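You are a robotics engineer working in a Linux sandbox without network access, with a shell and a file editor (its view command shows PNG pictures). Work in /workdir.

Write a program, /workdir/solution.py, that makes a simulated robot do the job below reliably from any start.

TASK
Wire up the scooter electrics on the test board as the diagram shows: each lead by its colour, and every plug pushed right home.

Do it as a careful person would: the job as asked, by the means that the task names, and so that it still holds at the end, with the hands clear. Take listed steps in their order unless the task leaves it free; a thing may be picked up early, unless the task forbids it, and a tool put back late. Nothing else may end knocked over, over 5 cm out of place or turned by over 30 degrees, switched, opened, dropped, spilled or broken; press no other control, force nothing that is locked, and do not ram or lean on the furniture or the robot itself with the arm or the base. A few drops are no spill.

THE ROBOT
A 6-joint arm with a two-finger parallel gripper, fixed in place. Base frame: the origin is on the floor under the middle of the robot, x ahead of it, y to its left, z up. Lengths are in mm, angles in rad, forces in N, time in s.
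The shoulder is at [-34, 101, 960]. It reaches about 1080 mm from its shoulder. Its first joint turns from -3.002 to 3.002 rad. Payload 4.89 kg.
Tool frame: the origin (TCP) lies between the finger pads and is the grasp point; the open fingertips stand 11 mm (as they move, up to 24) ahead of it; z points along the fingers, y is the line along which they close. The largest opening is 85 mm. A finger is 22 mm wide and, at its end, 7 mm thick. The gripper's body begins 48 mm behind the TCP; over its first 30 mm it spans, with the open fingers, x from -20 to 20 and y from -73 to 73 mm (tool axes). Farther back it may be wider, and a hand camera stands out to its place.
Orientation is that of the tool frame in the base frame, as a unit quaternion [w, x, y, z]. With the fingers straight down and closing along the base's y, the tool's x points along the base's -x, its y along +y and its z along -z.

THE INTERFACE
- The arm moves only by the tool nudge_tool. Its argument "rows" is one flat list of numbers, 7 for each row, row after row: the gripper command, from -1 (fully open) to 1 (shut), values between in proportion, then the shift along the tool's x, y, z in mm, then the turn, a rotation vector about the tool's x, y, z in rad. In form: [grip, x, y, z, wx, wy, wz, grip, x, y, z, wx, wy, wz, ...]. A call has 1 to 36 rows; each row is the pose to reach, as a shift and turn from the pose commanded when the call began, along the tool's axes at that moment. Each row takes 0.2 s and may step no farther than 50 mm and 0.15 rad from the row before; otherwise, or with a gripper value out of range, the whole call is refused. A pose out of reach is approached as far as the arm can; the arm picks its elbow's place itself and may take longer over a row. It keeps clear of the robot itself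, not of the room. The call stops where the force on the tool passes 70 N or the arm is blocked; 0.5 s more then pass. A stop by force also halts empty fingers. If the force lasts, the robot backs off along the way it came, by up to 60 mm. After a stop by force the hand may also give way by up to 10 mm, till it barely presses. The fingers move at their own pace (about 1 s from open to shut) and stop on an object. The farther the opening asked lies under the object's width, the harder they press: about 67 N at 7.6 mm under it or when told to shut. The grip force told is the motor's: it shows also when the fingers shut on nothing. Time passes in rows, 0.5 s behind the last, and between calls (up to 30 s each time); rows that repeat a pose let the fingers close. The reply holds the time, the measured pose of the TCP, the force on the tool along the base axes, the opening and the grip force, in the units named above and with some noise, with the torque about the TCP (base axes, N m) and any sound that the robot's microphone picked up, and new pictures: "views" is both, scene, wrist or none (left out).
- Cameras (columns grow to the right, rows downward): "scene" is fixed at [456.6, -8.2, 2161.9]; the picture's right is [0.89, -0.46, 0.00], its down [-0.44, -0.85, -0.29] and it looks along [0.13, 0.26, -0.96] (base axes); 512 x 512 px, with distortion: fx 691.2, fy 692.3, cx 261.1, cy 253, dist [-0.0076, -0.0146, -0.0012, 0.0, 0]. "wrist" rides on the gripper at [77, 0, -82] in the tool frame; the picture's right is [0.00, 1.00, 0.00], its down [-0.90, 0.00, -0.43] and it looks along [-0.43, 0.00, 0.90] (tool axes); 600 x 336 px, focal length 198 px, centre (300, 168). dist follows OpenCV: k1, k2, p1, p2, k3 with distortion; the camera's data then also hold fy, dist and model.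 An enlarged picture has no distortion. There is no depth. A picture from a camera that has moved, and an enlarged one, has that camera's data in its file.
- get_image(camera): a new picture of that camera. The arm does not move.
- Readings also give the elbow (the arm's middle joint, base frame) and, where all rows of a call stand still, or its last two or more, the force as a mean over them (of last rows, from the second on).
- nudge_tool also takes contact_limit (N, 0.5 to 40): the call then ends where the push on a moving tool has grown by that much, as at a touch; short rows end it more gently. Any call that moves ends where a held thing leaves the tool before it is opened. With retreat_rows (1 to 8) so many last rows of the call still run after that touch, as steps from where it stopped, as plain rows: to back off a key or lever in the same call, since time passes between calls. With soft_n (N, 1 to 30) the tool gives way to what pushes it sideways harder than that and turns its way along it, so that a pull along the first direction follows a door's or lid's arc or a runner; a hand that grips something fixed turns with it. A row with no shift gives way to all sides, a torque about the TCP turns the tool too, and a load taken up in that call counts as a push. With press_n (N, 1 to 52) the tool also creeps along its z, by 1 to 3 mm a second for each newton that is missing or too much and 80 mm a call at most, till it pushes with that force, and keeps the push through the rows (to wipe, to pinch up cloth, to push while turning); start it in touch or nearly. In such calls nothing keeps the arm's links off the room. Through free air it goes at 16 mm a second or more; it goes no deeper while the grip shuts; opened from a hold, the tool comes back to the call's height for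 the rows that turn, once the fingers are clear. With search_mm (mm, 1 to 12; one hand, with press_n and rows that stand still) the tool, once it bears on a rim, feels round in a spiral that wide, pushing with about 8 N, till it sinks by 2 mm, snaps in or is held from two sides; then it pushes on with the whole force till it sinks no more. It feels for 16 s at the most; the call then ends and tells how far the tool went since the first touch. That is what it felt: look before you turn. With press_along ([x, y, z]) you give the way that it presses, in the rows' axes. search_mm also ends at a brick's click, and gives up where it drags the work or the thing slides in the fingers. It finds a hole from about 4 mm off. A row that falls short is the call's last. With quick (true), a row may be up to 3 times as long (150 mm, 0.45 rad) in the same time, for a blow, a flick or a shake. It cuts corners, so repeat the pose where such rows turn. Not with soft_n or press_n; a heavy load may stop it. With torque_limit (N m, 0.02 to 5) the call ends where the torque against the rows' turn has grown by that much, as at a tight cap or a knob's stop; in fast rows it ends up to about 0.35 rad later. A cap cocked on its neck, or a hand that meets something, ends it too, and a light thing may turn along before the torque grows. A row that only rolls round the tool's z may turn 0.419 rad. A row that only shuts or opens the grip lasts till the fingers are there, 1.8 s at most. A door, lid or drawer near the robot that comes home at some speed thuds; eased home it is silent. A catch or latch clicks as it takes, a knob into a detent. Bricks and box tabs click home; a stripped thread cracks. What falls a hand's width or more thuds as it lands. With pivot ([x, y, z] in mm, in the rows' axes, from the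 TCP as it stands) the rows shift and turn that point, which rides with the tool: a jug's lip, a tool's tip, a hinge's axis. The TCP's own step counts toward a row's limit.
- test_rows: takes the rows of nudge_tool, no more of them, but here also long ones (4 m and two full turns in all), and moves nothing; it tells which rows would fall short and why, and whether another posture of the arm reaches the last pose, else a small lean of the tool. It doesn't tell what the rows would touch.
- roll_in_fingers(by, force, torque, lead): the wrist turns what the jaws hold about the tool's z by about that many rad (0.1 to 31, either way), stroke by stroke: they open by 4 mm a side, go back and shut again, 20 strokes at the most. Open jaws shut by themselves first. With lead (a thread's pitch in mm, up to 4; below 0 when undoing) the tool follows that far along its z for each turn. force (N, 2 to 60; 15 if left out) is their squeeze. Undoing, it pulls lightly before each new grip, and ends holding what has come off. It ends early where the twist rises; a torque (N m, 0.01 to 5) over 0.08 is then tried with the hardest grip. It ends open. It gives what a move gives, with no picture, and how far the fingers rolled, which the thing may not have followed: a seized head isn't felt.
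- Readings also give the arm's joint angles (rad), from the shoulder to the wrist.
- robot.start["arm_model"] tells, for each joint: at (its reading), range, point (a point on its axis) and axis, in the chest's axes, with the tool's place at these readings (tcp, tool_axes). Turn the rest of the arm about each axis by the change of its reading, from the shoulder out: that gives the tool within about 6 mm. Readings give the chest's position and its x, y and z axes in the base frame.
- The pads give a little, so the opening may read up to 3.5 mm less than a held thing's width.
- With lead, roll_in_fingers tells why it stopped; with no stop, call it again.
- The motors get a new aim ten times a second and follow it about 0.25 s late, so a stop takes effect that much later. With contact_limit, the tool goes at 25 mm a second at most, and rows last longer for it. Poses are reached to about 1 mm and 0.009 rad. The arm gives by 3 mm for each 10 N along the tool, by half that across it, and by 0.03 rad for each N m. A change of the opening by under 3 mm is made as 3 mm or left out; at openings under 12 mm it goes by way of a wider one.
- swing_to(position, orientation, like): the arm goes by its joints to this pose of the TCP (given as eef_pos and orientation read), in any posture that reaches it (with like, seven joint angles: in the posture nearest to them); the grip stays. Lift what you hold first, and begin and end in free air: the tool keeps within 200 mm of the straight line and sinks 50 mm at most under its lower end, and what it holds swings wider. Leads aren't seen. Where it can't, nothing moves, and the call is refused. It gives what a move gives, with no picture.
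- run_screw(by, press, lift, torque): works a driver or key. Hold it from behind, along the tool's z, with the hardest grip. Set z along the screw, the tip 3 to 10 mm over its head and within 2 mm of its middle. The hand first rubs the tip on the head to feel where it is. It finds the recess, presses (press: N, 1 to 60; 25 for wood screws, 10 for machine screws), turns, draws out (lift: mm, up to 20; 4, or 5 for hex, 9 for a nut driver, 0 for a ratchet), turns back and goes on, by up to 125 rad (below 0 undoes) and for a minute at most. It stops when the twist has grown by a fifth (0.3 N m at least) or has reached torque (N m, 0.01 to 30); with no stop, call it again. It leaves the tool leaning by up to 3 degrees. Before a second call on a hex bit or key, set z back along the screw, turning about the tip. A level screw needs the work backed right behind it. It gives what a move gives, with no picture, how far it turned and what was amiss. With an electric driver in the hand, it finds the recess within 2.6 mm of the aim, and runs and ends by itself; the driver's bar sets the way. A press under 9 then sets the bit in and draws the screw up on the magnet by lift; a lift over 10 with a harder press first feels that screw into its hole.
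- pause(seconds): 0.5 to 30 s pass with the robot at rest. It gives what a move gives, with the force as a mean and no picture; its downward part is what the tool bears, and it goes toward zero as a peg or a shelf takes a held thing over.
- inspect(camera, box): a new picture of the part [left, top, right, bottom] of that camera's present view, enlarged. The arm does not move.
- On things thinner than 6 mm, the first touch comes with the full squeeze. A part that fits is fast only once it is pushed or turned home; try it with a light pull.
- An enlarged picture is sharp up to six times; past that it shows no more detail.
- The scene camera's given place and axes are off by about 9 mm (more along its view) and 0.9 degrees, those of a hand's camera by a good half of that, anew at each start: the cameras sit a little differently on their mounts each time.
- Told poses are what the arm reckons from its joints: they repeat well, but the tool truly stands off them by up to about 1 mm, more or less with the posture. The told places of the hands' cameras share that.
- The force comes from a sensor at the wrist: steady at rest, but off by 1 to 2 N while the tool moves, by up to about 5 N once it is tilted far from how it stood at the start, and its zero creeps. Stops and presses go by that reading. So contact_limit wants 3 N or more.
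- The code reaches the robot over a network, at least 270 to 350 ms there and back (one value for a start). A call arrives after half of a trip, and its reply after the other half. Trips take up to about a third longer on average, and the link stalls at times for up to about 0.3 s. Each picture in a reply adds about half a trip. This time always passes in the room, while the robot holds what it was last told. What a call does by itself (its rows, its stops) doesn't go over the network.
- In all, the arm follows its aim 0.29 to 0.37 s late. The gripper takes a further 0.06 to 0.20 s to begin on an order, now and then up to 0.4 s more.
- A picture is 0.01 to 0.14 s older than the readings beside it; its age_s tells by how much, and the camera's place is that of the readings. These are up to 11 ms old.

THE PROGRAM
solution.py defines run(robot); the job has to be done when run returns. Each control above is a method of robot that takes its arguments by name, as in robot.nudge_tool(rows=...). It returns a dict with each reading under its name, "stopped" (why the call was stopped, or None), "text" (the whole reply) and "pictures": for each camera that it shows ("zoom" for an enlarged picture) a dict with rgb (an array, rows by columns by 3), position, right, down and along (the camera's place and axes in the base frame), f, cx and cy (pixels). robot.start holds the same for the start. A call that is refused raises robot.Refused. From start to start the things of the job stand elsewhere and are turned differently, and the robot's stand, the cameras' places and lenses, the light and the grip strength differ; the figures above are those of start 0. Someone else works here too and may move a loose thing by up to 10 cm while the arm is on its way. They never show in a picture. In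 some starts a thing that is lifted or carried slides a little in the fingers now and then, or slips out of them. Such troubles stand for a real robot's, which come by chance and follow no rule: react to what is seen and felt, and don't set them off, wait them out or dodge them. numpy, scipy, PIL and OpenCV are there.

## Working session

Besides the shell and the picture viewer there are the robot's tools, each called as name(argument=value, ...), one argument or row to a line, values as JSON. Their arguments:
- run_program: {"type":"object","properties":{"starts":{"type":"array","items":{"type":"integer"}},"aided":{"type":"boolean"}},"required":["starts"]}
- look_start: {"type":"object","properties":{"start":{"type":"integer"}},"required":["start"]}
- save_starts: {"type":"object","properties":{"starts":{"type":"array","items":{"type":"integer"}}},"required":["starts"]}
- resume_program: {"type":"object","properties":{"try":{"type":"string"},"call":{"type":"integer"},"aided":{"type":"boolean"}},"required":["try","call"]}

Start 0 reads:
t: 0.0
eef_pos: [297.8, 406.6, 1023.9]
orientation: [0.0, -0.001, 1.0, -0.001]
contact_force: [0.0, 0.0, 0.0]
torque: [0.0, 0.0, 0.0]
finger_gap: 85.1
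gripper_force: 0.1
joint angles: [0.754, -0.051, 0.0, 1.929, 1.876, 1.573, 0.752]
elbow: [39.1, -10.1, 1384.1]
chest position: [-0.1, 0.0, 960.0]
chest axes: [[1.0, 0.0002, 0.0], [-0.0002, 1.0, 0.0], [0.0, 0.0, 1.0]]
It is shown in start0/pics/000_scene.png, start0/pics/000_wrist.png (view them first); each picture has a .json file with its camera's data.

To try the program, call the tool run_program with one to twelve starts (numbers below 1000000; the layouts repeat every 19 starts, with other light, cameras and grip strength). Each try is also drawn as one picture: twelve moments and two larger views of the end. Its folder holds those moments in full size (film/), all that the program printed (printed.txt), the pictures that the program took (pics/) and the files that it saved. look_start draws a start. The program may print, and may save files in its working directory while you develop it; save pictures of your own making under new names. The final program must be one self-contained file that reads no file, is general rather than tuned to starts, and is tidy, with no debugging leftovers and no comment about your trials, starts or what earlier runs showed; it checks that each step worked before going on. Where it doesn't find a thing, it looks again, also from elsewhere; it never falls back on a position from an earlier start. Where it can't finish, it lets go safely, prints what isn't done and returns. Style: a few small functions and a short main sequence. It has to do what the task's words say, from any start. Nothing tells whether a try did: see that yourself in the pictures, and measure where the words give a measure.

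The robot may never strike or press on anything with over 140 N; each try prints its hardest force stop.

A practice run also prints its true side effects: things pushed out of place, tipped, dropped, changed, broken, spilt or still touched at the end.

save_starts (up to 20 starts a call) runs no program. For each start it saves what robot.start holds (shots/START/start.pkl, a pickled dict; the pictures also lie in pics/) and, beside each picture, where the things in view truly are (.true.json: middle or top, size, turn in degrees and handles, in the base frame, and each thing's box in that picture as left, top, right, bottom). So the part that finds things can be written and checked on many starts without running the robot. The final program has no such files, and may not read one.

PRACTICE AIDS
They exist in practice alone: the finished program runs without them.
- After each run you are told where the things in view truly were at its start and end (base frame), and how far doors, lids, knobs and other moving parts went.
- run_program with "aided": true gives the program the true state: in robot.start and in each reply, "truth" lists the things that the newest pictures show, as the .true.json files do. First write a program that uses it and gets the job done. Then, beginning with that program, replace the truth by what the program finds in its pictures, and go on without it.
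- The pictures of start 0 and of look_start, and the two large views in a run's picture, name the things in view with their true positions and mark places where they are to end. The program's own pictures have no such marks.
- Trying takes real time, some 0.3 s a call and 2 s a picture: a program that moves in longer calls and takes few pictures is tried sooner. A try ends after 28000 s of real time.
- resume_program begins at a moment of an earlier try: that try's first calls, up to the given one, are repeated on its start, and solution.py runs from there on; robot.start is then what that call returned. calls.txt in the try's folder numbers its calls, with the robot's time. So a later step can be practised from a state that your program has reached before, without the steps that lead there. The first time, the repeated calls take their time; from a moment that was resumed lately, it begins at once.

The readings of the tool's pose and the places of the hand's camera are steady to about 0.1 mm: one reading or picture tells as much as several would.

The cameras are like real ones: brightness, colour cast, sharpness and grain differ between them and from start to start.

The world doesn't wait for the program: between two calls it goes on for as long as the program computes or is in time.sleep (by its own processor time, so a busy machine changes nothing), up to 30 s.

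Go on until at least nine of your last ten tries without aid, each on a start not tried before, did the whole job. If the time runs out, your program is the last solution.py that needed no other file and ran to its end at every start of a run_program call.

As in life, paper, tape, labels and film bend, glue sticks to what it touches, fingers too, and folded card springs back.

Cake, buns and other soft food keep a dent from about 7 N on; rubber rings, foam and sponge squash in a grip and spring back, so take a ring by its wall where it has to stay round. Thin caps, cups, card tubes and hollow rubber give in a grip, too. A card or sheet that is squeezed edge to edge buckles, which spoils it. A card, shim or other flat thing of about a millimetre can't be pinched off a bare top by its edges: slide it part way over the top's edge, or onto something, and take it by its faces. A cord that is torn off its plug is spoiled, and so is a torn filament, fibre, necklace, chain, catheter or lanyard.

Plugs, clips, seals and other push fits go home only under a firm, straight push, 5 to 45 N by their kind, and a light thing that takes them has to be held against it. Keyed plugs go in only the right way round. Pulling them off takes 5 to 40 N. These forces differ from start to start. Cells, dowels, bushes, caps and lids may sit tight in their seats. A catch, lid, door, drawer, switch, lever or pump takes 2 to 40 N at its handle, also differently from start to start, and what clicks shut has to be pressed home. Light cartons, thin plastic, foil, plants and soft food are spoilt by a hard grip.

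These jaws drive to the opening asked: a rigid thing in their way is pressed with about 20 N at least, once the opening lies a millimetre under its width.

```bash
cd /workdir; ls -laR . | head -50; cat start0/pics/*.json; nproc; free -g; python3 -V
```

```text
.:
total 16
drwxr-xr-x  4 agent agent 4096 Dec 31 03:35 .
drwxr-xr-x 22 root  root  4096 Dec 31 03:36 ..
drwxr-xr-x  2 agent agent 4096 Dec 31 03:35 pics
drwxr-xr-x  3 agent agent 4096 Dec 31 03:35 start0

./pics:
total 8
drwxr-xr-x 2 agent agent 4096 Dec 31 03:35 .
drwxr-xr-x 4 agent agent 4096 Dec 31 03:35 ..

./start0:
total 12
drwxr-xr-x 3 agent agent 4096 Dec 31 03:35 .
drwxr-xr-x 4 agent agent 4096 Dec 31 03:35 ..
drwxr-xr-x 2 agent agent 4096 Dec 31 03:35 pics

./start0/pics:
total 724
drwxr-xr-x 2 agent agent   4096 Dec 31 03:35 .
drwxr-xr-x 3 agent agent   4096 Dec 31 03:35 ..
-rw-r--r-- 1 agent agent    271 Jan  1  1970 000_scene.json
-rw-r--r-- 1 agent agent 433274 Jan  1  1970 000_scene.png
-rw-r--r-- 1 agent agent    194 Jan  1  1970 000_wrist.json
-rw-r--r-- 1 agent agent 287438 Jan  1  1970 000_wrist.png
{"position": [456.6, -8.2, 2161.9], "right": [0.8881, -0.4596, 0.0], "down": [-0.4399, -0.8499, -0.2901], "along": [0.1333, 0.2576, -0.957], "f": 691.2, "cx": 261.1, "cy": 253.0, "fy": 692.3, "dist": [-0.0076, -0.0146, -0.0012, 0.0, 0], "model": "radial", "age_s": 0.097}{"position": [220.4, 407.4, 1105.4], "right": [-0.0021, 1.0, -0.002], "down": [0.9025, 0.0028, 0.4306], "along": [0.4306, -0.0009, -0.9025], "f": 198.3, "cx": 300.0, "cy": 168.0, "age_s": 0.036}2
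               total        used        free      shared  buff/cache   available
Mem:               3           0           3           0           0           3
Swap:              0           0           0
Python 3.13.15
```

View /workdir/start0/pics/000_scene.png

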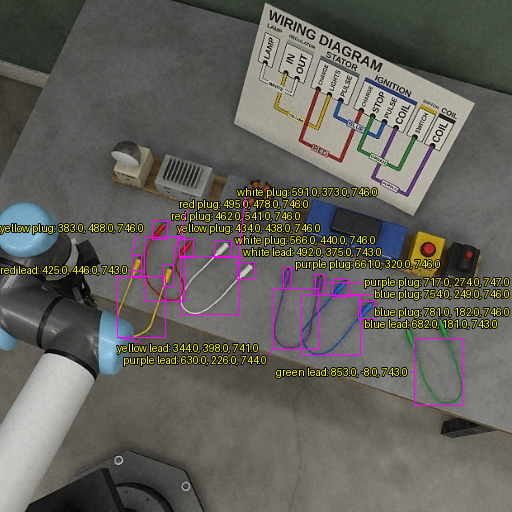

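View /workdir/start0/pics/000_wrist.png

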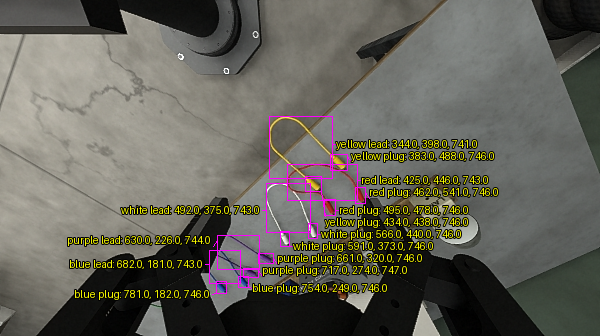

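save_starts(
  starts=[0,1,2,3,4,5,6,7,8,9,10,11,12,13,14,15,16,17,18],
)

```text
shots/0: start.pkl, pics/000_scene.true.json, pics/000_wrist.true.json
shots/1: start.pkl, pics/000_scene.true.json, pics/000_wrist.true.json
shots/2: start.pkl, pics/000_scene.true.json, pics/000_wrist.true.json
shots/3: start.pkl, pics/000_scene.true.json, pics/000_wrist.true.json
shots/4: start.pkl, pics/000_scene.true.json, pics/000_wrist.true.json
shots/5: start.pkl, pics/000_scene.true.json, pics/000_wrist.true.json
shots/6: start.pkl, pics/000_scene.true.json, pics/000_wrist.true.json
shots/7: start.pkl, pics/000_scene.true.json, pics/000_wrist.true.json
shots/8: start.pkl, pics/000_scene.true.json, pics/000_wrist.true.json
shots/9: start.pkl, pics/000_scene.true.json, pics/000_wrist.true.json
shots/10: start.pkl, pics/000_scene.true.json, pics/000_wrist.true.json
shots/11: start.pkl, pics/000_scene.true.json, pics/000_wrist.true.json
shots/12: start.pkl, pics/000_scene.true.json, pics/000_wrist.true.json
shots/13: start.pkl, pics/000_scene.true.json, pics/000_wrist.true.json
shots/14: start.pkl, pics/000_scene.true.json, pics/000_wrist.true.json
shots/15: start.pkl, pics/000_scene.true.json, pics/000_wrist.true.json
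shots/16: start.pkl, pics/000_scene.true.json, pics/000_wrist.true.json
shots/17: start.pkl, pics/000_scene.true.json, pics/000_wrist.true.json
shots/18: start.pkl, pics/000_scene.true.json, pics/000_wrist.true.json
```

look_start(
  start=1,
)

```text
t: 0.0
eef_pos: [557.2, 61.1, 998.5]
orientation: [0.0, 0.0, 1.0, 0.0]
contact_force: [0.0, 0.0, 0.0]
torque: [0.0, 0.0, 0.0]
finger_gap: 85.1
gripper_force: 0.1
joint angles: [-0.148, 0.044, 0.0, 1.904, 1.948, 1.571, -0.148]
elbow: [78.9, 4.0, 1384.8]
chest position: [0.0, -0.0, 960.1]
chest axes: [[1.0, 0.0, 0.0], [0.0, 1.0, 0.0], [0.0, 0.0, 1.0]]
pictures: runs/002_start1/pics/000_scene.png, runs/002_start1/pics/000_wrist.png
```

```bash
cd /workdir; ls -R shots/0; cat shots/0/pics/000_scene.true.json; echo; cat shots/0/pics/000_wrist.true.json; python3 -c "
import pickle
d=pickle.load(open('shots/0/start.pkl','rb'))
for k,v in d.items():
    if k=='pictures':
        for c,p in v.items(): print(c,{a:(b if a!='rgb' else b.shape) for a,b in p.items()})
    else: print(k,v)
"; pip list 2>/dev/null
```

```text
shots/0:
pics
start.pkl

shots/0/pics:
000_scene.json
000_scene.png
000_scene.true.json
000_wrist.json
000_wrist.png
000_wrist.true.json
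{"time_s": 0.0, "things": [{"name": "yellow lead", "centre": [344.0, 398.0, 741.0], "corners": [[333.0, 350.0, 737.0], [419.0, 423.0, 746.0], [368.0, 473.0, 746.0], [294.0, 381.0, 737.0]], "top_z": 746.0, "box": [117, 276, 165, 337]}, {"name": "yellow plug", "centre": [383.0, 488.0, 746.0], "size": [13.0, 13.0, 48.0], "yaw": -44.0, "tilt": 90, "foot_top_z": [740.0, 753.0], "box": [132, 255, 141, 277]}, {"name": "yellow plug", "centre": [434.0, 438.0, 746.0], "size": [13.0, 13.0, 48.0], "yaw": -44.0, "tilt": 90, "foot_top_z": [740.0, 753.0], "box": [163, 265, 173, 286]}, {"name": "red lead", "centre": [425.0, 446.0, 743.0], "corners": [[439.0, 384.0, 746.0], [476.0, 468.0, 746.0], [443.0, 531.0, 746.0], [402.0, 403.0, 742.0]], "top_z": 746.0, "box": [144, 237, 184, 301]}, {"name": "red plug", "centre": [462.0, 541.0, 746.0], "size": [13.0, 13.0, 48.0], "yaw": -62.0, "tilt": 90, "foot_top_z": [740.0, 753.0], "box": [152, 221, 167, 239]}, {"name": "red plug", "centre": [495.0, 478.0, 746.0], "size": [13.0, 13.0, 48.0], "yaw": -62.0, "tilt": 90, "foot_top_z": [740.0, 753.0], "box": [179, 239, 193, 257]}, {"name": "white lead", "centre": [492.0, 375.0, 743.0], "corners": [[570.0, 365.0, 746.0], [546.0, 433.0, 746.0], [437.0, 377.0, 742.0], [452.0, 338.0, 742.0]], "top_z": 746.0, "box": [180, 256, 239, 314]}, {"name": "white plug", "centre": [566.0, 440.0, 746.0], "size": [13.0, 13.0, 48.0], "yaw": -70.0, "tilt": 90, "foot_top_z": [740.0, 753.0], "box": [214, 241, 231, 257]}, {"name": "white plug", "centre": [591.0, 373.0, 746.0], "size": [13.0, 13.0, 48.0], "yaw": -70.0, "tilt": 90, "foot_top_z": [740.0, 753.0], "box": [237, 262, 254, 279]}, {"name": "purple lead", "centre": [630.0, 226.0, 744.0], "corners": [[626.0, 178.0, 745.0], [703.0, 257.0, 747.0], [648.0, 303.0, 746.0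], [582.0, 205.0, 742.0]], "top_z": 747.0, "box": [273, 288, 318, 349]}, {"name": "purple plug", "centre": [661.0, 320.0, 746.0], "size": [13.0, 13.0, 48.0], "yaw": -40.0, "tilt": 90, "foot_top_z": [740.0, 753.0], "box": [283, 267, 291, 288]}, {"name": "purple plug", "centre": [717.0, 274.0, 747.0], "size": [13.0, 13.0, 48.0], "yaw": -40.0, "tilt": 89, "foot_top_z": [739.0, 754.0], "box": [315, 274, 324, 295]}, {"name": "blue lead", "centre": [682.0, 181.0, 743.0], "corners": [[760.0, 174.0, 746.0], [734.0, 240.0, 746.0], [632.0, 193.0, 742.0], [649.0, 142.0, 742.0]], "top_z": 746.0, "box": [301, 295, 360, 355]}, {"name": "blue plug", "centre": [754.0, 249.0, 746.0], "size": [13.0, 13.0, 48.0], "yaw": -67.0, "tilt": 90, "foot_top_z": [740.0, 753.0], "box": [332, 279, 348, 297]}, {"name": "blue plug", "centre": [781.0, 182.0, 746.0], "size": [13.0, 13.0, 48.0], "yaw": -68.0, "tilt": 90, "foot_top_z": [740.0, 753.0], "box": [358, 301, 374, 318]}, {"name": "green lead", "centre": [853.0, -8.0, 743.0], "corners": [[865.0, -61.0, 742.0], [901.0, 54.0, 746.0], [830.0, 67.0, 746.0], [823.0, -54.0, 742.0]], "top_z": 746.0, "box": [414, 338, 462, 405]}]}
{"time_s": 0.0, "things": [{"name": "yellow lead", "centre": [344.0, 398.0, 741.0], "corners": [[333.0, 350.0, 737.0], [419.0, 423.0, 746.0], [368.0, 473.0, 746.0], [294.0, 381.0, 737.0]], "top_z": 746.0, "box": [269, 116, 332, 178]}, {"name": "yellow plug", "centre": [383.0, 488.0, 746.0], "size": [13.0, 13.0, 48.0], "yaw": -44.0, "tilt": 90, "foot_top_z": [740.0, 753.0], "box": [330, 154, 347, 170]}, {"name": "yellow plug", "centre": [434.0, 438.0, 746.0], "size": [13.0, 13.0, 48.0], "yaw": -44.0, "tilt": 90, "foot_top_z": [740.0, 753.0], "box": [305, 176, 321, 191]}, {"name": "red lead", "centre": [425.0, 446.0, 743.0], "corners":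 [[439.0, 384.0, 746.0], [476.0, 468.0, 746.0], [443.0, 531.0, 746.0], [402.0, 403.0, 742.0]], "top_z": 746.0, "box": [287, 164, 357, 200]}, {"name": "red plug", "centre": [462.0, 541.0, 746.0], "size": [13.0, 13.0, 48.0], "yaw": -62.0, "tilt": 90, "foot_top_z": [740.0, 753.0], "box": [355, 187, 365, 203]}, {"name": "red plug", "centre": [495.0, 478.0, 746.0], "size": [13.0, 13.0, 48.0], "yaw": -62.0, "tilt": 90, "foot_top_z": [740.0, 753.0], "box": [324, 199, 335, 215]}, {"name": "white lead", "centre": [492.0, 375.0, 743.0], "corners": [[570.0, 365.0, 746.0], [546.0, 433.0, 746.0], [437.0, 377.0, 742.0], [452.0, 338.0, 742.0]], "top_z": 746.0, "box": [266, 183, 310, 232]}, {"name": "white plug", "centre": [566.0, 440.0, 746.0], "size": [13.0, 13.0, 48.0], "yaw": -70.0, "tilt": 90, "foot_top_z": [740.0, 753.0], "box": [308, 223, 317, 238]}, {"name": "white plug", "centre": [591.0, 373.0, 746.0], "size": [13.0, 13.0, 48.0], "yaw": -70.0, "tilt": 90, "foot_top_z": [740.0, 753.0], "box": [280, 231, 289, 246]}, {"name": "purple lead", "centre": [630.0, 226.0, 744.0], "corners": [[626.0, 178.0, 745.0], [703.0, 257.0, 747.0], [648.0, 303.0, 746.0], [582.0, 205.0, 742.0]], "top_z": 747.0, "box": [217, 235, 259, 269]}, {"name": "purple plug", "centre": [661.0, 320.0, 746.0], "size": [13.0, 13.0, 48.0], "yaw": -40.0, "tilt": 90, "foot_top_z": [740.0, 753.0], "box": [258, 253, 273, 263]}, {"name": "purple plug", "centre": [717.0, 274.0, 747.0], "size": [13.0, 13.0, 48.0], "yaw": -40.0, "tilt": 89, "foot_top_z": [739.0, 754.0], "box": [243, 268, 258, 277]}, {"name": "blue lead", "centre": [682.0, 181.0, 743.0], "corners": [[760.0, 174.0, 746.0], [734.0, 240.0, 746.0], [632.0, 193.0, 742.0], [649.0, 142.0, 742.0]], "top_z": 746.0, "box": [209, 250, 240, 283]}, {"name": "blue plug",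 "centre": [754.0, 249.0, 746.0], "size": [13.0, 13.0, 48.0], "yaw": -67.0, "tilt": 90, "foot_top_z": [740.0, 753.0], "box": [238, 276, 248, 287]}, {"name": "blue plug", "centre": [781.0, 182.0, 746.0], "size": [13.0, 13.0, 48.0], "yaw": -68.0, "tilt": 90, "foot_top_z": [740.0, 753.0], "box": [216, 281, 226, 293]}, {"name": "green lead", "centre": [853.0, -8.0, 743.0], "corners": [[865.0, -61.0, 742.0], [901.0, 54.0, 746.0], [830.0, 67.0, 746.0], [823.0, -54.0, 742.0]], "top_z": 746.0}]}stopped None
text t: 0.0
eef_pos: [297.8, 406.6, 1023.9]
orientation: [0.0, -0.001, 1.0, -0.001]
contact_force: [0.0, 0.0, 0.0]
torque: [0.0, 0.0, 0.0]
finger_gap: 85.1
gripper_force: 0.1
joint angles: [0.754, -0.051, 0.0, 1.929, 1.876, 1.573, 0.752]
elbow: [39.1, -10.1, 1384.1]
chest position: [-0.1, 0.0, 960.0]
chest axes: [[1.0, 0.0002, 0.0], [-0.0002, 1.0, 0.0], [0.0, 0.0, 1.0]]
t 0.0
eef_pos [297.8, 406.6, 1023.9]
orientation [0.0, -0.001, 1.0, -0.001]
contact_force [0.0, 0.0, 0.0]
torque [0.0, 0.0, 0.0]
finger_gap 85.1
gripper_force 0.1
joint angles [0.754, -0.051, 0.0, 1.929, 1.876, 1.573, 0.752]
elbow [39.1, -10.1, 1384.1]
chest position [-0.1, 0.0, 960.0]
chest axes [[1.0, 0.0002, 0.0], [-0.0002, 1.0, 0.0], [0.0, 0.0, 1.0]]
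scene {'position': array([ 456.6,   -8.2, 2161.9]), 'right': array([ 0.8881, -0.4596,  0.    ]), 'down': array([-0.4399, -0.8499, -0.2901]), 'along': array([ 0.1333,  0.2576, -0.957 ]), 'f': 691.2, 'cx': 261.1, 'cy': 253.0, 'fy': 692.3, 'dist': array([-0.0076, -0.0146, -0.0012,  0.    ,  0.    ]), 'model': 'radial', 'age_s': 0.097, 'rgb': (512, 512, 3)}
wrist {'position': array([ 220.4,  407.4, 1105.4]), 'right': array([-0.0021,  1.    , -0.002 ]), 'down': array([0.9025, 0.0028, 0.4306]), 'along': array([ 4.306e-01, -9.000e-04, -9.025e-01]), 'f': 198.3, 'cx': 300.0, 'cy': 168.0, 'age_s': 0.036, 'rgb': (336, 600, 3)}
arm_model {'at': [0.75381, -0.05131, 0.0, 1.92876, 1.87658, 1.57184, 0.75241], 'range': [[-2.96706, 2.96706], [-1.65806, 1.95477], [0.0, 0.0], [0.03491, 2.86234], [-1.15192, 4.76475], [-2.96706, 2.96706], [-3.05433, 3.05433]], 'point': [[60.0, 0.0, 0.0], [-34.5, 100.6, 0.0], [-34.5, 100.6, 0.0], [39.3, -9.8, 424.4], [311.8, 246.0, 306.1], [224.8, 338.6, 306.1], [297.8, 406.9, 206.0]], 'axis': [[0.0, 0.0, 1.0], [-0.6845, 0.729, 0.0], [0.0, 0.0, 0.0], [-0.6845, 0.729, 0.0], [0.6845, -0.729, 0.0], [-0.7291, -0.6845, 0.0008], [0.0001, -0.0013, -1.0]], 'slides': [False, False, False, False, False, False, False], 'tcp': [297.8, 406.7, 64.0], 'tool_axes': [[-1.0, -0.0014, -0.0001], [-0.0014, 1.0, -0.0013], [0.0001, -0.0013, -1.0]]}
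```

```bash
cd /workdir; mkdir -p tmp; python3 -c "
import pickle,numpy as np
from PIL import Image
ims=[pickle.load(open(f'shots/{i}/start.pkl','rb'))['pictures']['scene']['rgb'] for i in range(19)]
ims.append(ims[0]*0)
for k in range(4):
    s=ims[k*6:k*6+6]
    while len(s)<6: s.append(ims[0]*0)
    Image.fromarray(np.vstack([np.hstack(s[:3]),np.hstack(s[3:])])).save(f'tmp/m{k}.png')
"
```

```text
(no output)
```

View /workdir/tmp/m0.png

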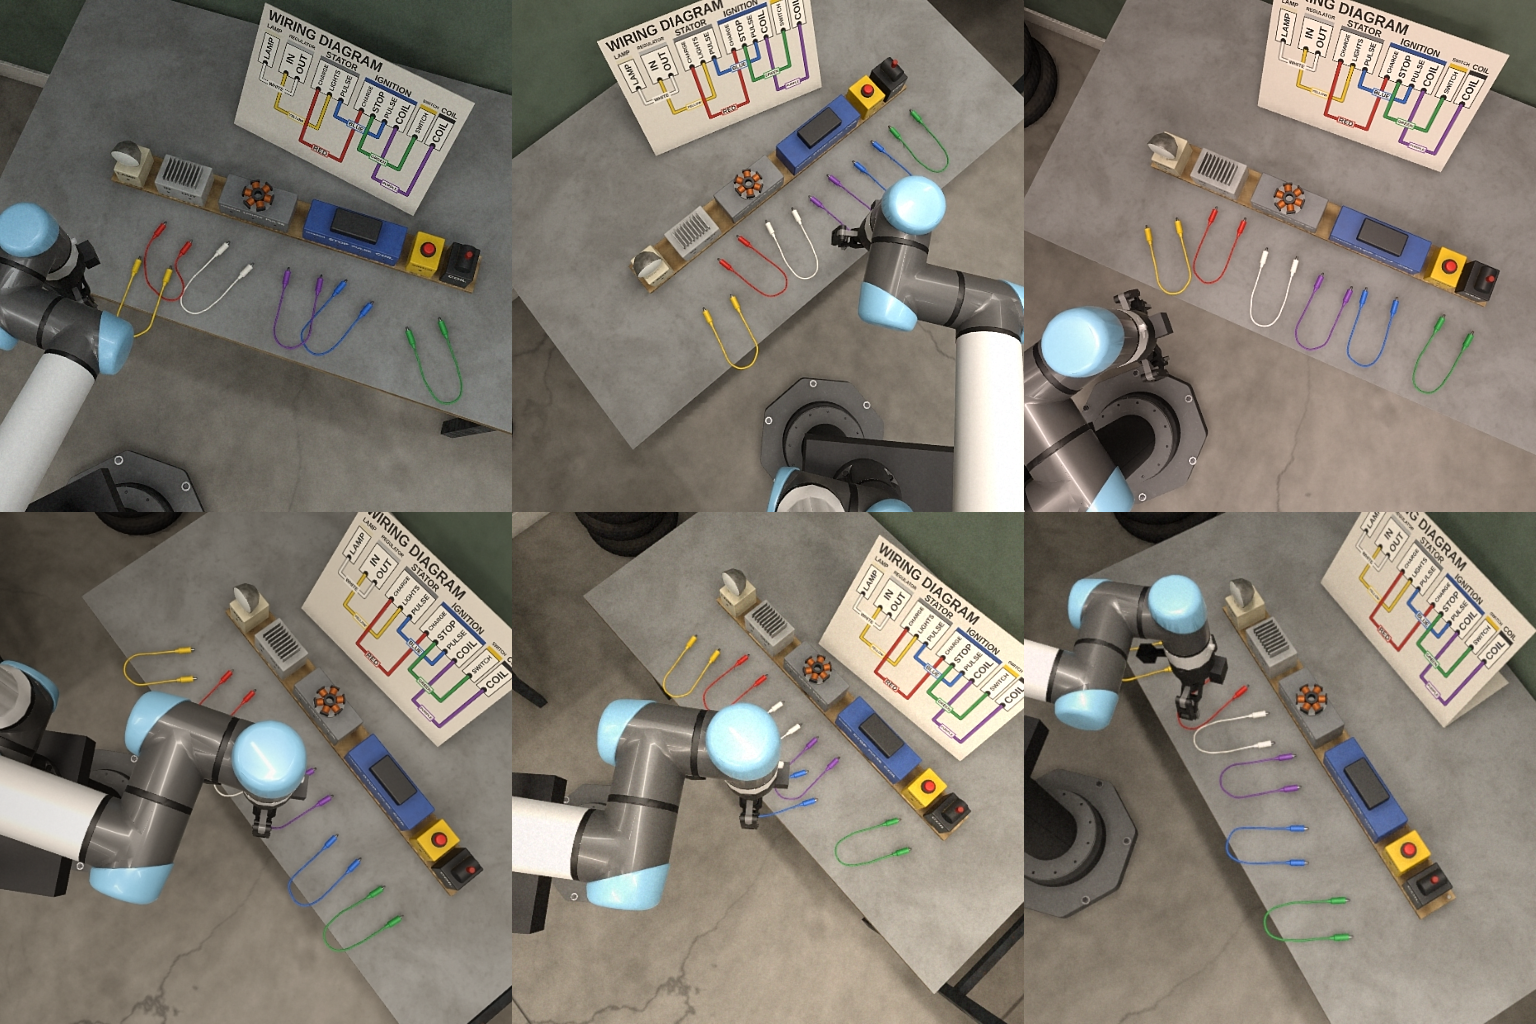

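View /workdir/tmp/m1.png

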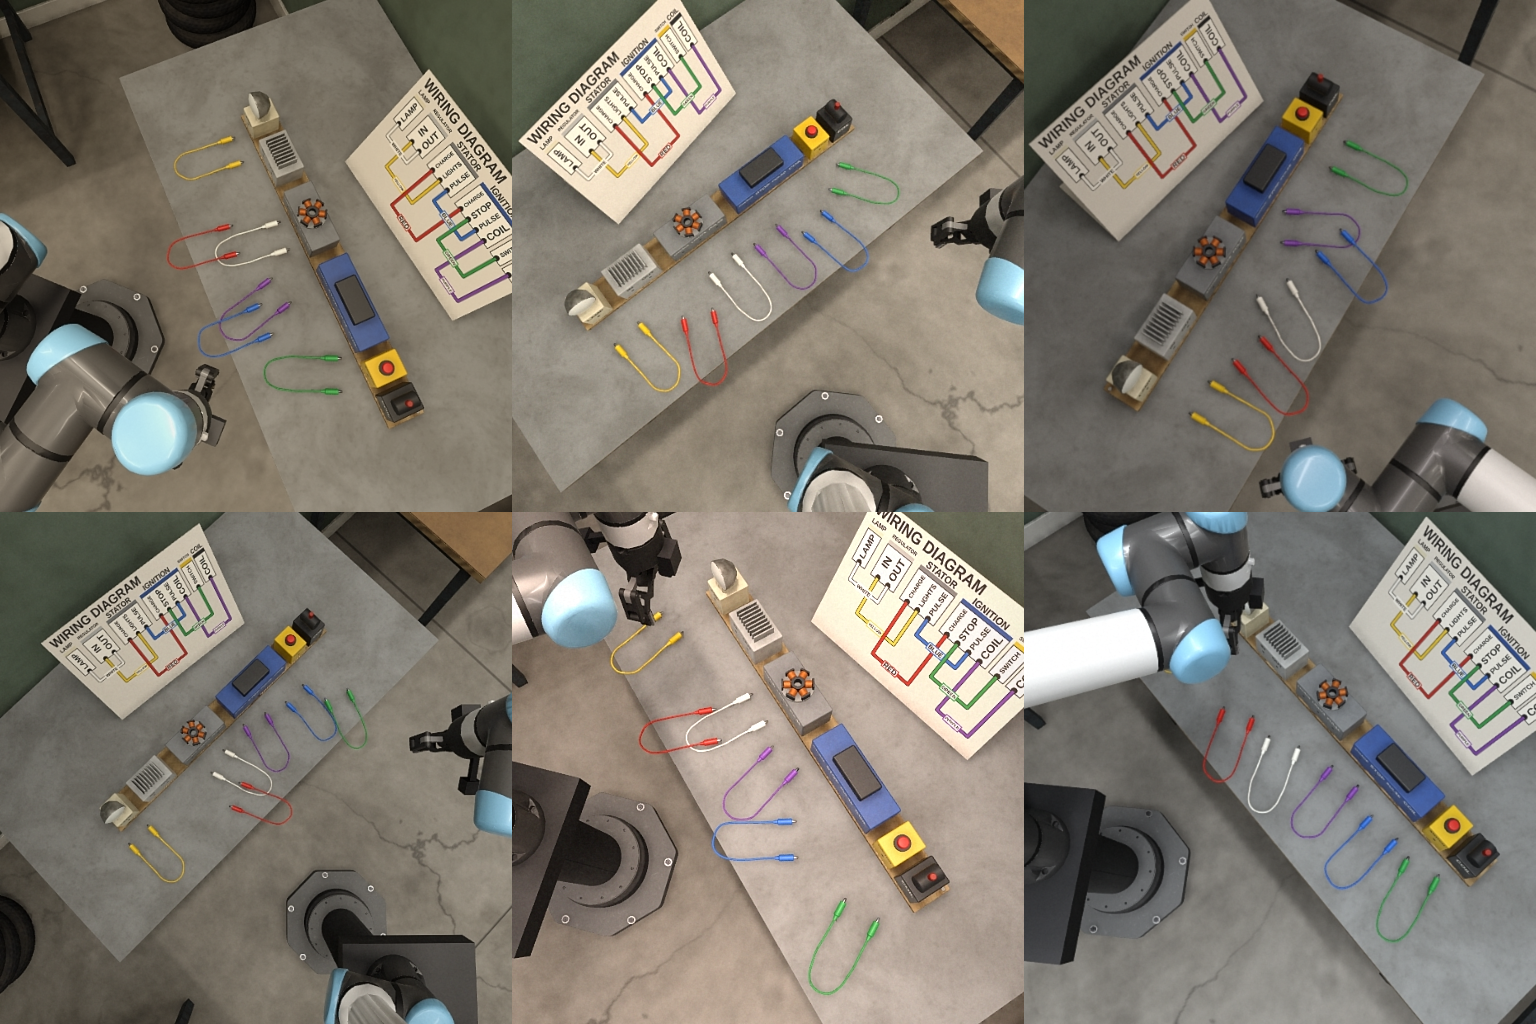

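View /workdir/tmp/m2.png

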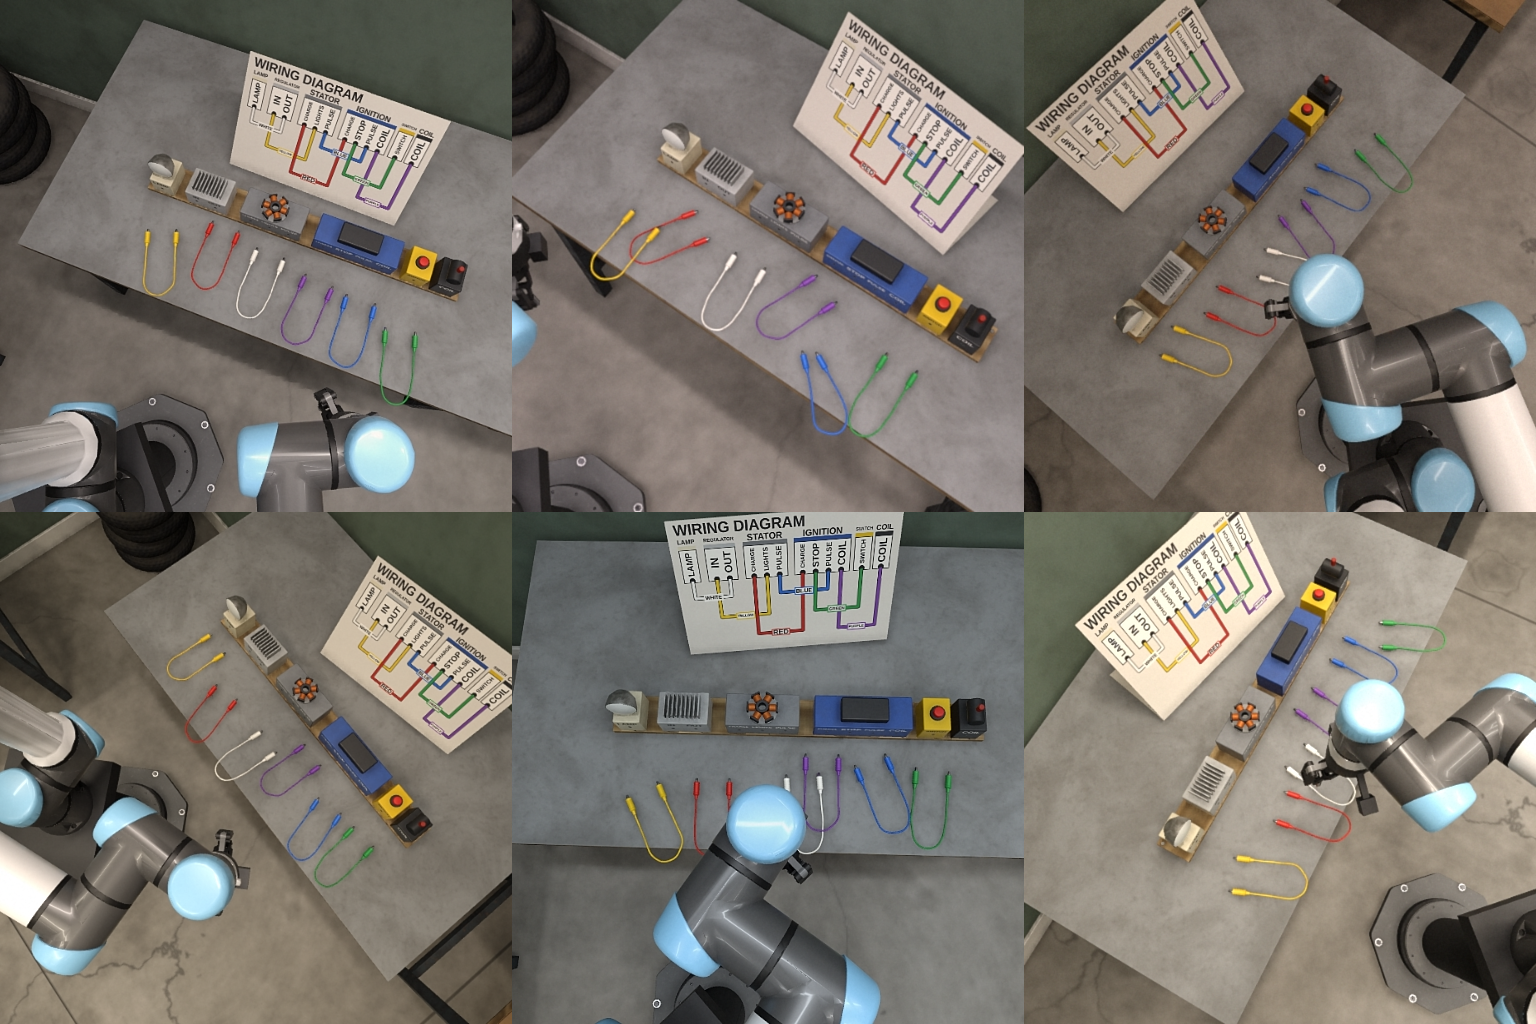

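```bash
cd /workdir; python3 -c "
import json,pickle,numpy as np
for i in range(19):
    d=pickle.load(open(f'shots/{i}/start.pkl','rb'))
    print(i,d['eef_pos'],d['orientation'],d['joint angles'],d['chest position'], 'scene',d['scene']['position'],d['scene']['f'],'wf',d['wrist']['f'], [k for k in d['wrist'] if k not in ('rgb',)][7:])
    seen=set()
    for c in ('scene','wrist'):
        for t in json.load(open(f'shots/{i}/pics/000_{c}.true.json'))['things']:
            key=(t['name'],tuple(t['centre']))
            if key in seen or 'lead' in t['name']: continue
            seen.add(key)
    print('    ',sorted(set(k[0] for k in seen)), sorted(set(k[1][2] for k in seen)))
"; python3 -c "import cv2,scipy,numpy,PIL;print(cv2.__version__,scipy.__version__,numpy.__version__,PIL.__version__)"; python3 -c "import matplotlib"; which gcc g++
```

```text
4.12.0 1.16.1 2.3.5 12.3.0Traceback (most recent call last):
  File "<string>", line 5, in <module>
    print(i,d['eef_pos'],d['orientation'],d['joint angles'],d['chest position'], 'scene',d['scene']['position'],d['scene']['f'],'wf',d['wrist']['f'], [k for k in d['wrist'] if k not in ('rgb',)][7:])
                                                                                         ~^^^^^^^^^
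KeyError: 'scene'
Traceback (most recent call last):
  File "<string>", line 1, in <module>
    import matplotlib
ModuleNotFoundError: No module named 'matplotlib'
which: no gcc in (/usr/local/sbin:/usr/local/bin:/usr/sbin:/usr/bin:/sbin:/bin)
which: no g++ in (/usr/local/sbin:/usr/local/bin:/usr/sbin:/usr/bin:/sbin:/bin)
```

```bash
cd /workdir; python3 -c "
import json,pickle,numpy as np
for i in range(19):
    d=pickle.load(open(f'shots/{i}/start.pkl','rb'))
    p=d['pictures']
    print(i,d['eef_pos'],d['orientation'],d['joint angles'],d['chest position'], 'scene',p['scene']['position'],p['scene']['f'],'wf',p['wrist']['f'], p['wrist']['rgb'].shape,[k for k in p['wrist'] if k not in ('rgb',)][7:])
    seen=set()
    for c in ('scene','wrist'):
        for t in json.load(open(f'shots/{i}/pics/000_{c}.true.json'))['things']:
            key=(t['name'],tuple(t['centre']))
            if key in seen or 'lead' in t['name']: continue
            seen.add(key)
    print('    ',sorted(set(k[0] for k in seen if 'plug' not in k[0])), sorted(set(k[1][2] for k in seen)))
    print('    ',[(k[0][0],k[1][:2]) for k in sorted(seen)])
"
```

```text
0 [297.8, 406.6, 1023.9] [0.0, -0.001, 1.0, -0.001] [0.754, -0.051, 0.0, 1.929, 1.876, 1.573, 0.752] [-0.1, 0.0, 960.0] scene [ 456.6   -8.2 2161.9] 691.2 wf 198.3 (336, 600, 3) ['age_s']
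     [] [746.0, 747.0]
     [('b', (754.0, 249.0)), ('b', (781.0, 182.0)), ('p', (661.0, 320.0)), ('p', (717.0, 274.0)), ('r', (462.0, 541.0)), ('r', (495.0, 478.0)), ('w', (566.0, 440.0)), ('w', (591.0, 373.0)), ('y', (383.0, 488.0)), ('y', (434.0, 438.0))]
1 [557.2, 61.1, 998.5] [0.0, 0.0, 1.0, 0.0] [-0.148, 0.044, 0.0, 1.904, 1.948, 1.571, -0.148] [0.0, -0.0, 960.1] scene [ 380.1  232.1 1844.4] 459.8 wf 198.3 (336, 600, 3) ['age_s']
     [] [746.0]
     [('b', (808.0, 44.0)), ('b', (866.0, 1.0)), ('p', (708.0, 146.0)), ('p', (768.0, 105.0)), ('r', (533.0, 352.0)), ('r', (593.0, 313.0)), ('w', (631.0, 253.0)), ('w', (669.0, 191.0)), ('y', (406.0, 380.0)), ('y', (444.0, 319.0))]
2 [431.6, 237.6, 1022.5] [0.0, 0.0, 1.0, 0.0] [0.26, -0.127, 0.0, 2.002, 1.874, 1.571, 0.26] [0.0, -0.2, 960.0] scene [ 643.8  162.2 1835.9] 482.2 wf 198.3 (336, 600, 3) ['age_s']
     [] [746.0]
     [('b', (827.0, 161.0)), ('b', (883.0, 116.0)), ('p', (746.0, 230.0)), ('p', (795.0, 177.0)), ('r', (577.0, 463.0)), ('r', (629.0, 414.0)), ('w', (652.0, 329.0)), ('w', (708.0, 285.0)), ('y', (423.0, 477.0)), ('y', (494.0, 467.0))]
3 [572.7, 32.2, 1075.7] [0.0, 0.0, 1.0, 0.0] [-0.201, 0.023, 0.0, 1.721, 1.744, 1.571, -0.201] [0.1, 0.1, 960.0] scene [ 586.6  -65.2 1838.5] 491.8 wf 198.3 (336, 600, 3) ['age_s']
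     [] [746.0]
     [('b', (726.0, -19.0)), ('b', (782.0, -64.0)), ('p', (656.0, 125.0)), ('p', (702.0, 69.0)), ('r', (439.0, 326.0)), ('r', (499.0, 286.0)), ('w', (552.0, 182.0)), ('w', (597.0, 125.0)), ('y', (332.0, 376.0)), ('y', (349.0, 306.0))]
4 [630.4, 87.7, 1083.9] [0.001, 0.0, 1.0, 0.0] [-0.082, 0.171, 0.0, 1.534, 1.707, 1.571, -0.082] [-0.1, 0.0, 959.9] scene [ 666.4  -23.6 1821.3] 450.1 wf 198.3 (336, 600, 3) ['age_s']
     [] [746.0, 747.0]
     [('b', (724.0, 179.0)), ('b', (749.0, 113.0)), ('p', (750.0, 258.0)), ('p', (803.0, 210.0)), ('r', (564.0, 465.0)), ('r', (614.0, 413.0)), ('w', (659.0, 346.0)), ('w', (705.0, 291.0)), ('y', (430.0, 506.0)), ('y', (492.0, 471.0))]
5 [533.1, 184.2, 1018.0] [0.0, 0.0, 1.0, 0.001] [0.103, 0.042, 0.0, 1.852, 1.894, 1.569, 0.103] [-0.3, -0.0, 959.9] scene [ 826.5 -285.8 2094.8] 662.8 wf 198.3 (336, 600, 3) ['age_s']
     [] [746.0]
     [('b', (751.0, 53.0)), ('b', (769.0, -17.0)), ('g', (867.0, -70.0)), ('p', (686.0, 200.0)), ('p', (715.0, 134.0)), ('r', (488.0, 363.0)), ('r', (550.0, 326.0)), ('w', (604.0, 282.0)), ('w', (634.0, 217.0)), ('y', (387.0, 344.0))]
6 [559.5, 26.2, 1048.9] [-0.001, 0.002, 1.0, 0.001] [-0.22, 0.003, 0.0, 1.808, 1.81, 1.569, -0.216] [0.0, -0.2, 960.0] scene [ 643.   115.5 1816. ] 459.5 wf 198.3 (336, 600, 3) ['age_s']
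     [] [746.0, 747.0]
     [('b', (556.0, 248.0)), ('b', (605.0, 195.0)), ('p', (559.0, 311.0)), ('p', (621.0, 274.0)), ('r', (416.0, 403.0)), ('r', (459.0, 345.0)), ('w', (522.0, 453.0)), ('w', (567.0, 397.0)), ('y', (332.0, 623.0)), ('y', (378.0, 568.0))]
7 [550.0, -46.1, 1079.0] [0.0, 0.0, 1.0, 0.0] [-0.37, -0.031, 0.0, 1.766, 1.735, 1.571, -0.37] [0.1, -0.1, 960.1] scene [ 338.4  261.7 1804.5] 450.9 wf 198.3 (336, 600, 3) ['age_s']
     [] [746.0]
     [('b', (624.0, 203.0)), ('b', (683.0, 163.0)), ('p', (579.0, 319.0)), ('p', (633.0, 271.0)), ('r', (379.0, 474.0)), ('r', (405.0, 407.0)), ('w', (496.0, 419.0)), ('w', (548.0, 370.0)), ('y', (304.0, 613.0)), ('y', (360.0, 568.0))]
8 [281.7, 335.7, 1020.3] [-0.001, 0.0, 1.0, 0.001] [0.646, -0.229, 0.0, 2.087, 1.859, 1.569, 0.648] [-0.2, -0.1, 960.1] scene [ 291.2  363.8 2153.6] 691.2 wf 198.3 (336, 600, 3) ['age_s']
     [] [746.0, 747.0]
     [('b', (704.0, 187.0)), ('b', (737.0, 124.0)), ('p', (752.0, 245.0)), ('p', (821.0, 223.0)), ('r', (521.0, 411.0)), ('r', (554.0, 348.0)), ('w', (637.0, 336.0)), ('w', (655.0, 267.0)), ('y', (440.0, 513.0)), ('y', (492.0, 463.0))]
9 [631.3, -6.3, 1096.3] [0.0, 0.0, 1.0, 0.0] [-0.248, 0.155, 0.0, 1.522, 1.677, 1.571, -0.248] [-0.0, 0.0, 959.9] scene [ 523.3  340.3 1836.1] 382.6 wf 198.3 (336, 600, 3) ['age_s']
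     [] [746.0, 747.0]
     [('b', (804.0, 255.0)), ('b', (856.0, 204.0)), ('p', (734.0, 382.0)), ('p', (769.0, 319.0)), ('r', (510.0, 410.0)), ('r', (577.0, 384.0)), ('w', (604.0, 465.0)), ('w', (668.0, 431.0)), ('y', (399.0, 696.0)), ('y', (450.0, 645.0))]
10 [299.6, 399.9, 1068.6] [0.0, -0.001, 1.0, 0.0] [0.74, -0.091, 0.0, 1.848, 1.758, 1.571, 0.738] [0.0, 0.0, 959.9] scene [ 599.5  -38.3 1772.6] 510.5 wf 198.3 (336, 600, 3) ['age_s']
     [] [746.0]
     [('b', (575.0, 153.0)), ('b', (595.0, 84.0)), ('p', (501.0, 284.0)), ('p', (564.0, 249.0)), ('r', (352.0, 346.0)), ('r', (382.0, 281.0)), ('w', (423.0, 394.0)), ('w', (471.0, 340.0)), ('y', (176.0, 538.0)), ('y', (236.0, 499.0))]
11 [447.7, 403.2, 1023.7] [0.0, 0.0, 1.0, 0.0] [0.564, 0.161, 0.0, 1.703, 1.864, 1.571, 0.564] [-0.0, -0.1, 959.9] scene [ 580.1  -66.4 1791.6] 481.5 wf 198.3 (336, 600, 3) ['age_s']
     [] [746.0]
     [('b', (740.0, 123.0)), ('b', (796.0, 77.0)), ('p', (648.0, 225.0)), ('p', (707.0, 185.0)), ('r', (395.0, 340.0)), ('r', (465.0, 324.0)), ('w', (506.0, 279.0)), ('w', (576.0, 261.0)), ('y', (330.0, 569.0)), ('y', (374.0, 512.0))]
12 [525.9, -30.0, 1028.5] [0.0, -0.001, 1.0, 0.0] [-0.356, -0.066, 0.0, 1.93, 1.864, 1.571, -0.358] [0.0, -0.0, 960.0] scene [ 433.2   80.  1834.3] 457.7 wf 198.3 (336, 600, 3) ['age_s']
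     [] [746.0]
     [('b', (710.0, 186.0)), ('b', (762.0, 137.0)), ('p', (638.0, 274.0)), ('p', (685.0, 219.0)), ('r', (482.0, 495.0)), ('r', (533.0, 444.0)), ('w', (556.0, 384.0)), ('w', (607.0, 332.0)), ('y', (329.0, 537.0)), ('y', (395.0, 507.0))]
13 [240.3, 359.8, 1054.3] [0.0, -0.001, 1.0, 0.0] [0.766, -0.251, 0.0, 2.016, 1.765, 1.571, 0.764] [-0.0, -0.0, 959.9] scene [ 561.8 -125.6 2119.8] 684.6 wf 198.3 (336, 600, 3) ['age_s']
     [] [746.0, 747.0]
     [('b', (687.0, 213.0)), ('b', (721.0, 206.0)), ('p', (730.0, 383.0)), ('p', (758.0, 317.0)), ('r', (499.0, 583.0)), ('r', (516.0, 513.0)), ('w', (575.0, 457.0)), ('w', (630.0, 411.0)), ('y', (369.0, 603.0)), ('y', (418.0, 550.0))]
14 [393.1, 197.9, 1097.9] [0.001, -0.001, 1.0, 0.0] [0.183, -0.305, 0.0, 1.941, 1.637, 1.571, 0.183] [-0.1, 0.1, 960.1] scene [ 341.4  248.6 1821.4] 436.9 wf 198.3 (336, 600, 3) ['age_s']
     [] [746.0]
     [('b', (712.0, 127.0)), ('b', (774.0, 90.0)), ('p', (639.0, 210.0)), ('p', (674.0, 148.0)), ('r', (422.0, 413.0)), ('r', (484.0, 377.0)), ('w', (499.0, 274.0)), ('w', (566.0, 248.0)), ('y', (336.0, 528.0)), ('y', (399.0, 495.0))]
15 [510.5, -82.7, 1040.8] [0.001, -0.001, 1.0, 0.0] [-0.478, -0.098, 0.0, 1.927, 1.831, 1.571, -0.48] [-0.1, -0.1, 960.0] scene [ 579.3   -5.6 1810.1] 392.5 wf 198.3 (336, 600, 3) ['age_s']
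     [] [746.0]
     [('b', (707.0, 91.0)), ('b', (771.0, 57.0)), ('p', (648.0, 238.0)), ('p', (698.0, 186.0)), ('r', (384.0, 377.0)), ('r', (447.0, 341.0)), ('w', (524.0, 262.0)), ('w', (571.0, 208.0)), ('y', (340.0, 534.0)), ('y', (388.0, 481.0))]
16 [455.3, 219.9, 1061.3] [0.0, 0.0, 1.0, 0.0] [0.208, -0.122, 0.0, 1.894, 1.772, 1.571, 0.208] [0.1, 0.1, 959.9] scene [ 436.8  166.3 1820.6] 498.7 wf 198.3 (336, 600, 3) ['age_s']
     [] [746.0]
     [('b', (707.0, 214.0)), ('b', (774.0, 186.0)), ('p', (639.0, 312.0)), ('p', (691.0, 261.0)), ('r', (427.0, 437.0)), ('r', (479.0, 387.0)), ('w', (577.0, 306.0)), ('w', (632.0, 260.0)), ('y', (299.0, 509.0)), ('y', (367.0, 486.0))]
17 [486.4, 322.0, 1007.8] [-0.001, 0.0, 1.0, 0.0] [0.393, 0.115, 0.0, 1.801, 1.915, 1.571, 0.393] [0.2, -0.1, 960.0] scene [ 328.5  465.3 1792.8] 453.6 wf 198.3 (336, 600, 3) ['age_s']
     [] [746.0]
     [('b', (818.0, 185.0)), ('b', (869.0, 134.0)), ('p', (712.0, 315.0)), ('p', (754.0, 256.0)), ('r', (468.0, 438.0)), ('r', (525.0, 395.0)), ('w', (579.0, 380.0)), ('w', (619.0, 320.0)), ('y', (352.0, 574.0)), ('y', (418.0, 545.0))]
18 [534.8, 168.8, 1103.6] [0.001, 0.001, 1.0, 0.0] [0.073, -0.01, 0.0, 1.682, 1.674, 1.571, 0.075] [-0.1, -0.0, 959.9] scene [ 676.3   92.7 1820.3] 426.1 wf 198.3 (336, 600, 3) ['age_s']
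     [] [746.0]
     [('b', (740.0, 151.0)), ('b', (801.0, 112.0)), ('p', (723.0, 286.0)), ('p', (760.0, 225.0)), ('r', (512.0, 491.0)), ('r', (546.0, 427.0)), ('w', (630.0, 397.0)), ('w', (689.0, 356.0)), ('y', (348.0, 515.0)), ('y', (406.0, 472.0))]
```

```bash
cd /workdir; mkdir -p dev; cat > dev/lib0.py <<'EOF'
import numpy as np, cv2, pickle
from scipy.spatial.transform import Rotation as Rot

def qmat(q):
    return Rot.from_quat([q[1], q[2], q[3], q[0]]).as_matrix()

def ray(pic, uv):
    uv = np.asarray(uv, float).reshape(-1, 2)
    K = np.array([[pic['f'], 0, pic['cx']], [0, pic.get('fy', pic['f']), pic['cy']], [0, 0, 1]])
    n = cv2.undistortPoints(uv.reshape(-1, 1, 2), K, np.array(pic.get('dist', np.zeros(5)), float)).reshape(-1, 2)
    return n[:, :1] * pic['right'] + n[:, 1:] * pic['down'] + pic['along']

def on_z(pic, uv, z):
    d = ray(pic, uv)
    return pic['position'] + d * ((z - pic['position'][2]) / d[:, 2:])

def tool_R(heading, pitch=0.0):
    """fingers down; the tool's -x along heading; pitch>0 leans the fingers forward"""
    f = np.array([np.cos(heading), np.sin(heading), 0]); up = np.array([0, 0, 1.])
    z = -up * np.cos(pitch) + f * np.sin(pitch)
    x = -f * np.cos(pitch) - up * np.sin(pitch)
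    return np.column_stack([x, np.cross(z, x), z])

class Arm:
    def __init__(s, robot):
        s.robot = robot; s.grip = -1; s.take(robot.start); s.n = 0
    def take(s, r):
        s.r = r; s.p = np.array(r['eef_pos'], float); s.R = qmat(r['orientation']); return r
    def go(s, p, R=None, step=40, grip=None, hold=0, **kw):
        R = s.R if R is None else R
        if grip is not None: s.grip = grip
        d = s.R.T @ (np.asarray(p) - s.p); w = Rot.from_matrix(s.R.T @ R).as_rotvec()
        n = int(max(1, np.ceil(np.linalg.norm(d) / step), np.ceil(np.linalg.norm(w) / 0.12)))
        rows = []
        for k in list(range(1, n + 1)) + [n] * hold:
            rows += [s.grip, *(d * k / n), *(w * k / n)]
        return s.take(s.robot.nudge_tool(rows=[float(v) for v in rows], **kw))
    def save(s, name, pic):
        pickle.dump((pic, s.p, s.R), open(name + '.pkl', 'wb'))
EOF
python3 -c "
exec(open('dev/lib0.py').read())
d=pickle.load(open('shots/0/start.pkl','rb'));p=d['pictures']['scene']
print(on_z(p,[[111,180],[474,292]],750))
"
```

```text
[[ 436.42349926  673.05860393  750.        ]
 [1011.07947013   90.23574549  750.        ]]
```

```bash
cd /workdir; cat > dev/e1.py <<'EOF'
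def run(robot):
    a = Arm(robot)
    A = np.array([436.4, 673.1, 0]); B = np.array([1011.1, 90.2, 0]); u = (B - A) / np.linalg.norm(B - A)
    n = np.array([-u[1], u[0], 0]); h = np.arctan2(n[1], n[0])
    r = robot.inspect(camera='scene', box=[230, 0, 480, 250])
    print(r['text']); print({k: (v.shape if k == 'rgb' else v) for k, v in r['pictures']['zoom'].items()})
    for i, s in enumerate([100, 300, 520, 740]):
        a.go(A + u * s - n * 60 + [0, 0, 900], tool_R(h))
        r = a.go(A + u * s - n * 40 + [0, 0, 800], tool_R(h), views='wrist')
        print(r['text'])
        a.save(f'w{i}', r['pictures']['wrist'])
        r = robot.inspect(camera='wrist', box=[150, 60, 450, 260])
        print(r['text']); print({k: (v.shape if k == 'rgb' else v) for k, v in r['pictures']['zoom'].items()})
        a.save(f'z{i}', r['pictures']['zoom'])
        if i == 1:
            r = robot.inspect(camera='wrist', box=[250, 120, 350, 220])
            print({k: (v.shape if k == 'rgb' else v) for k, v in r['pictures']['zoom'].items()})
        a.go(A + u * s - n * 60 + [0, 0, 900], tool_R(h))
    r = a.go([566, 440, 790], tool_R(h), views='both')
    r = robot.inspect(camera='wrist', box=[200, 110, 400, 310])
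    r = robot.inspect(camera='wrist', box=[0, 0, 600, 336])
    print({k: (v.shape if k == 'rgb' else v) for k, v in r['pictures']['zoom'].items()})
    print(r.keys()); print(r.get('truth'))
EOF
cat dev/lib0.py dev/e1.py > solution.py
```

```text
(no output)
```

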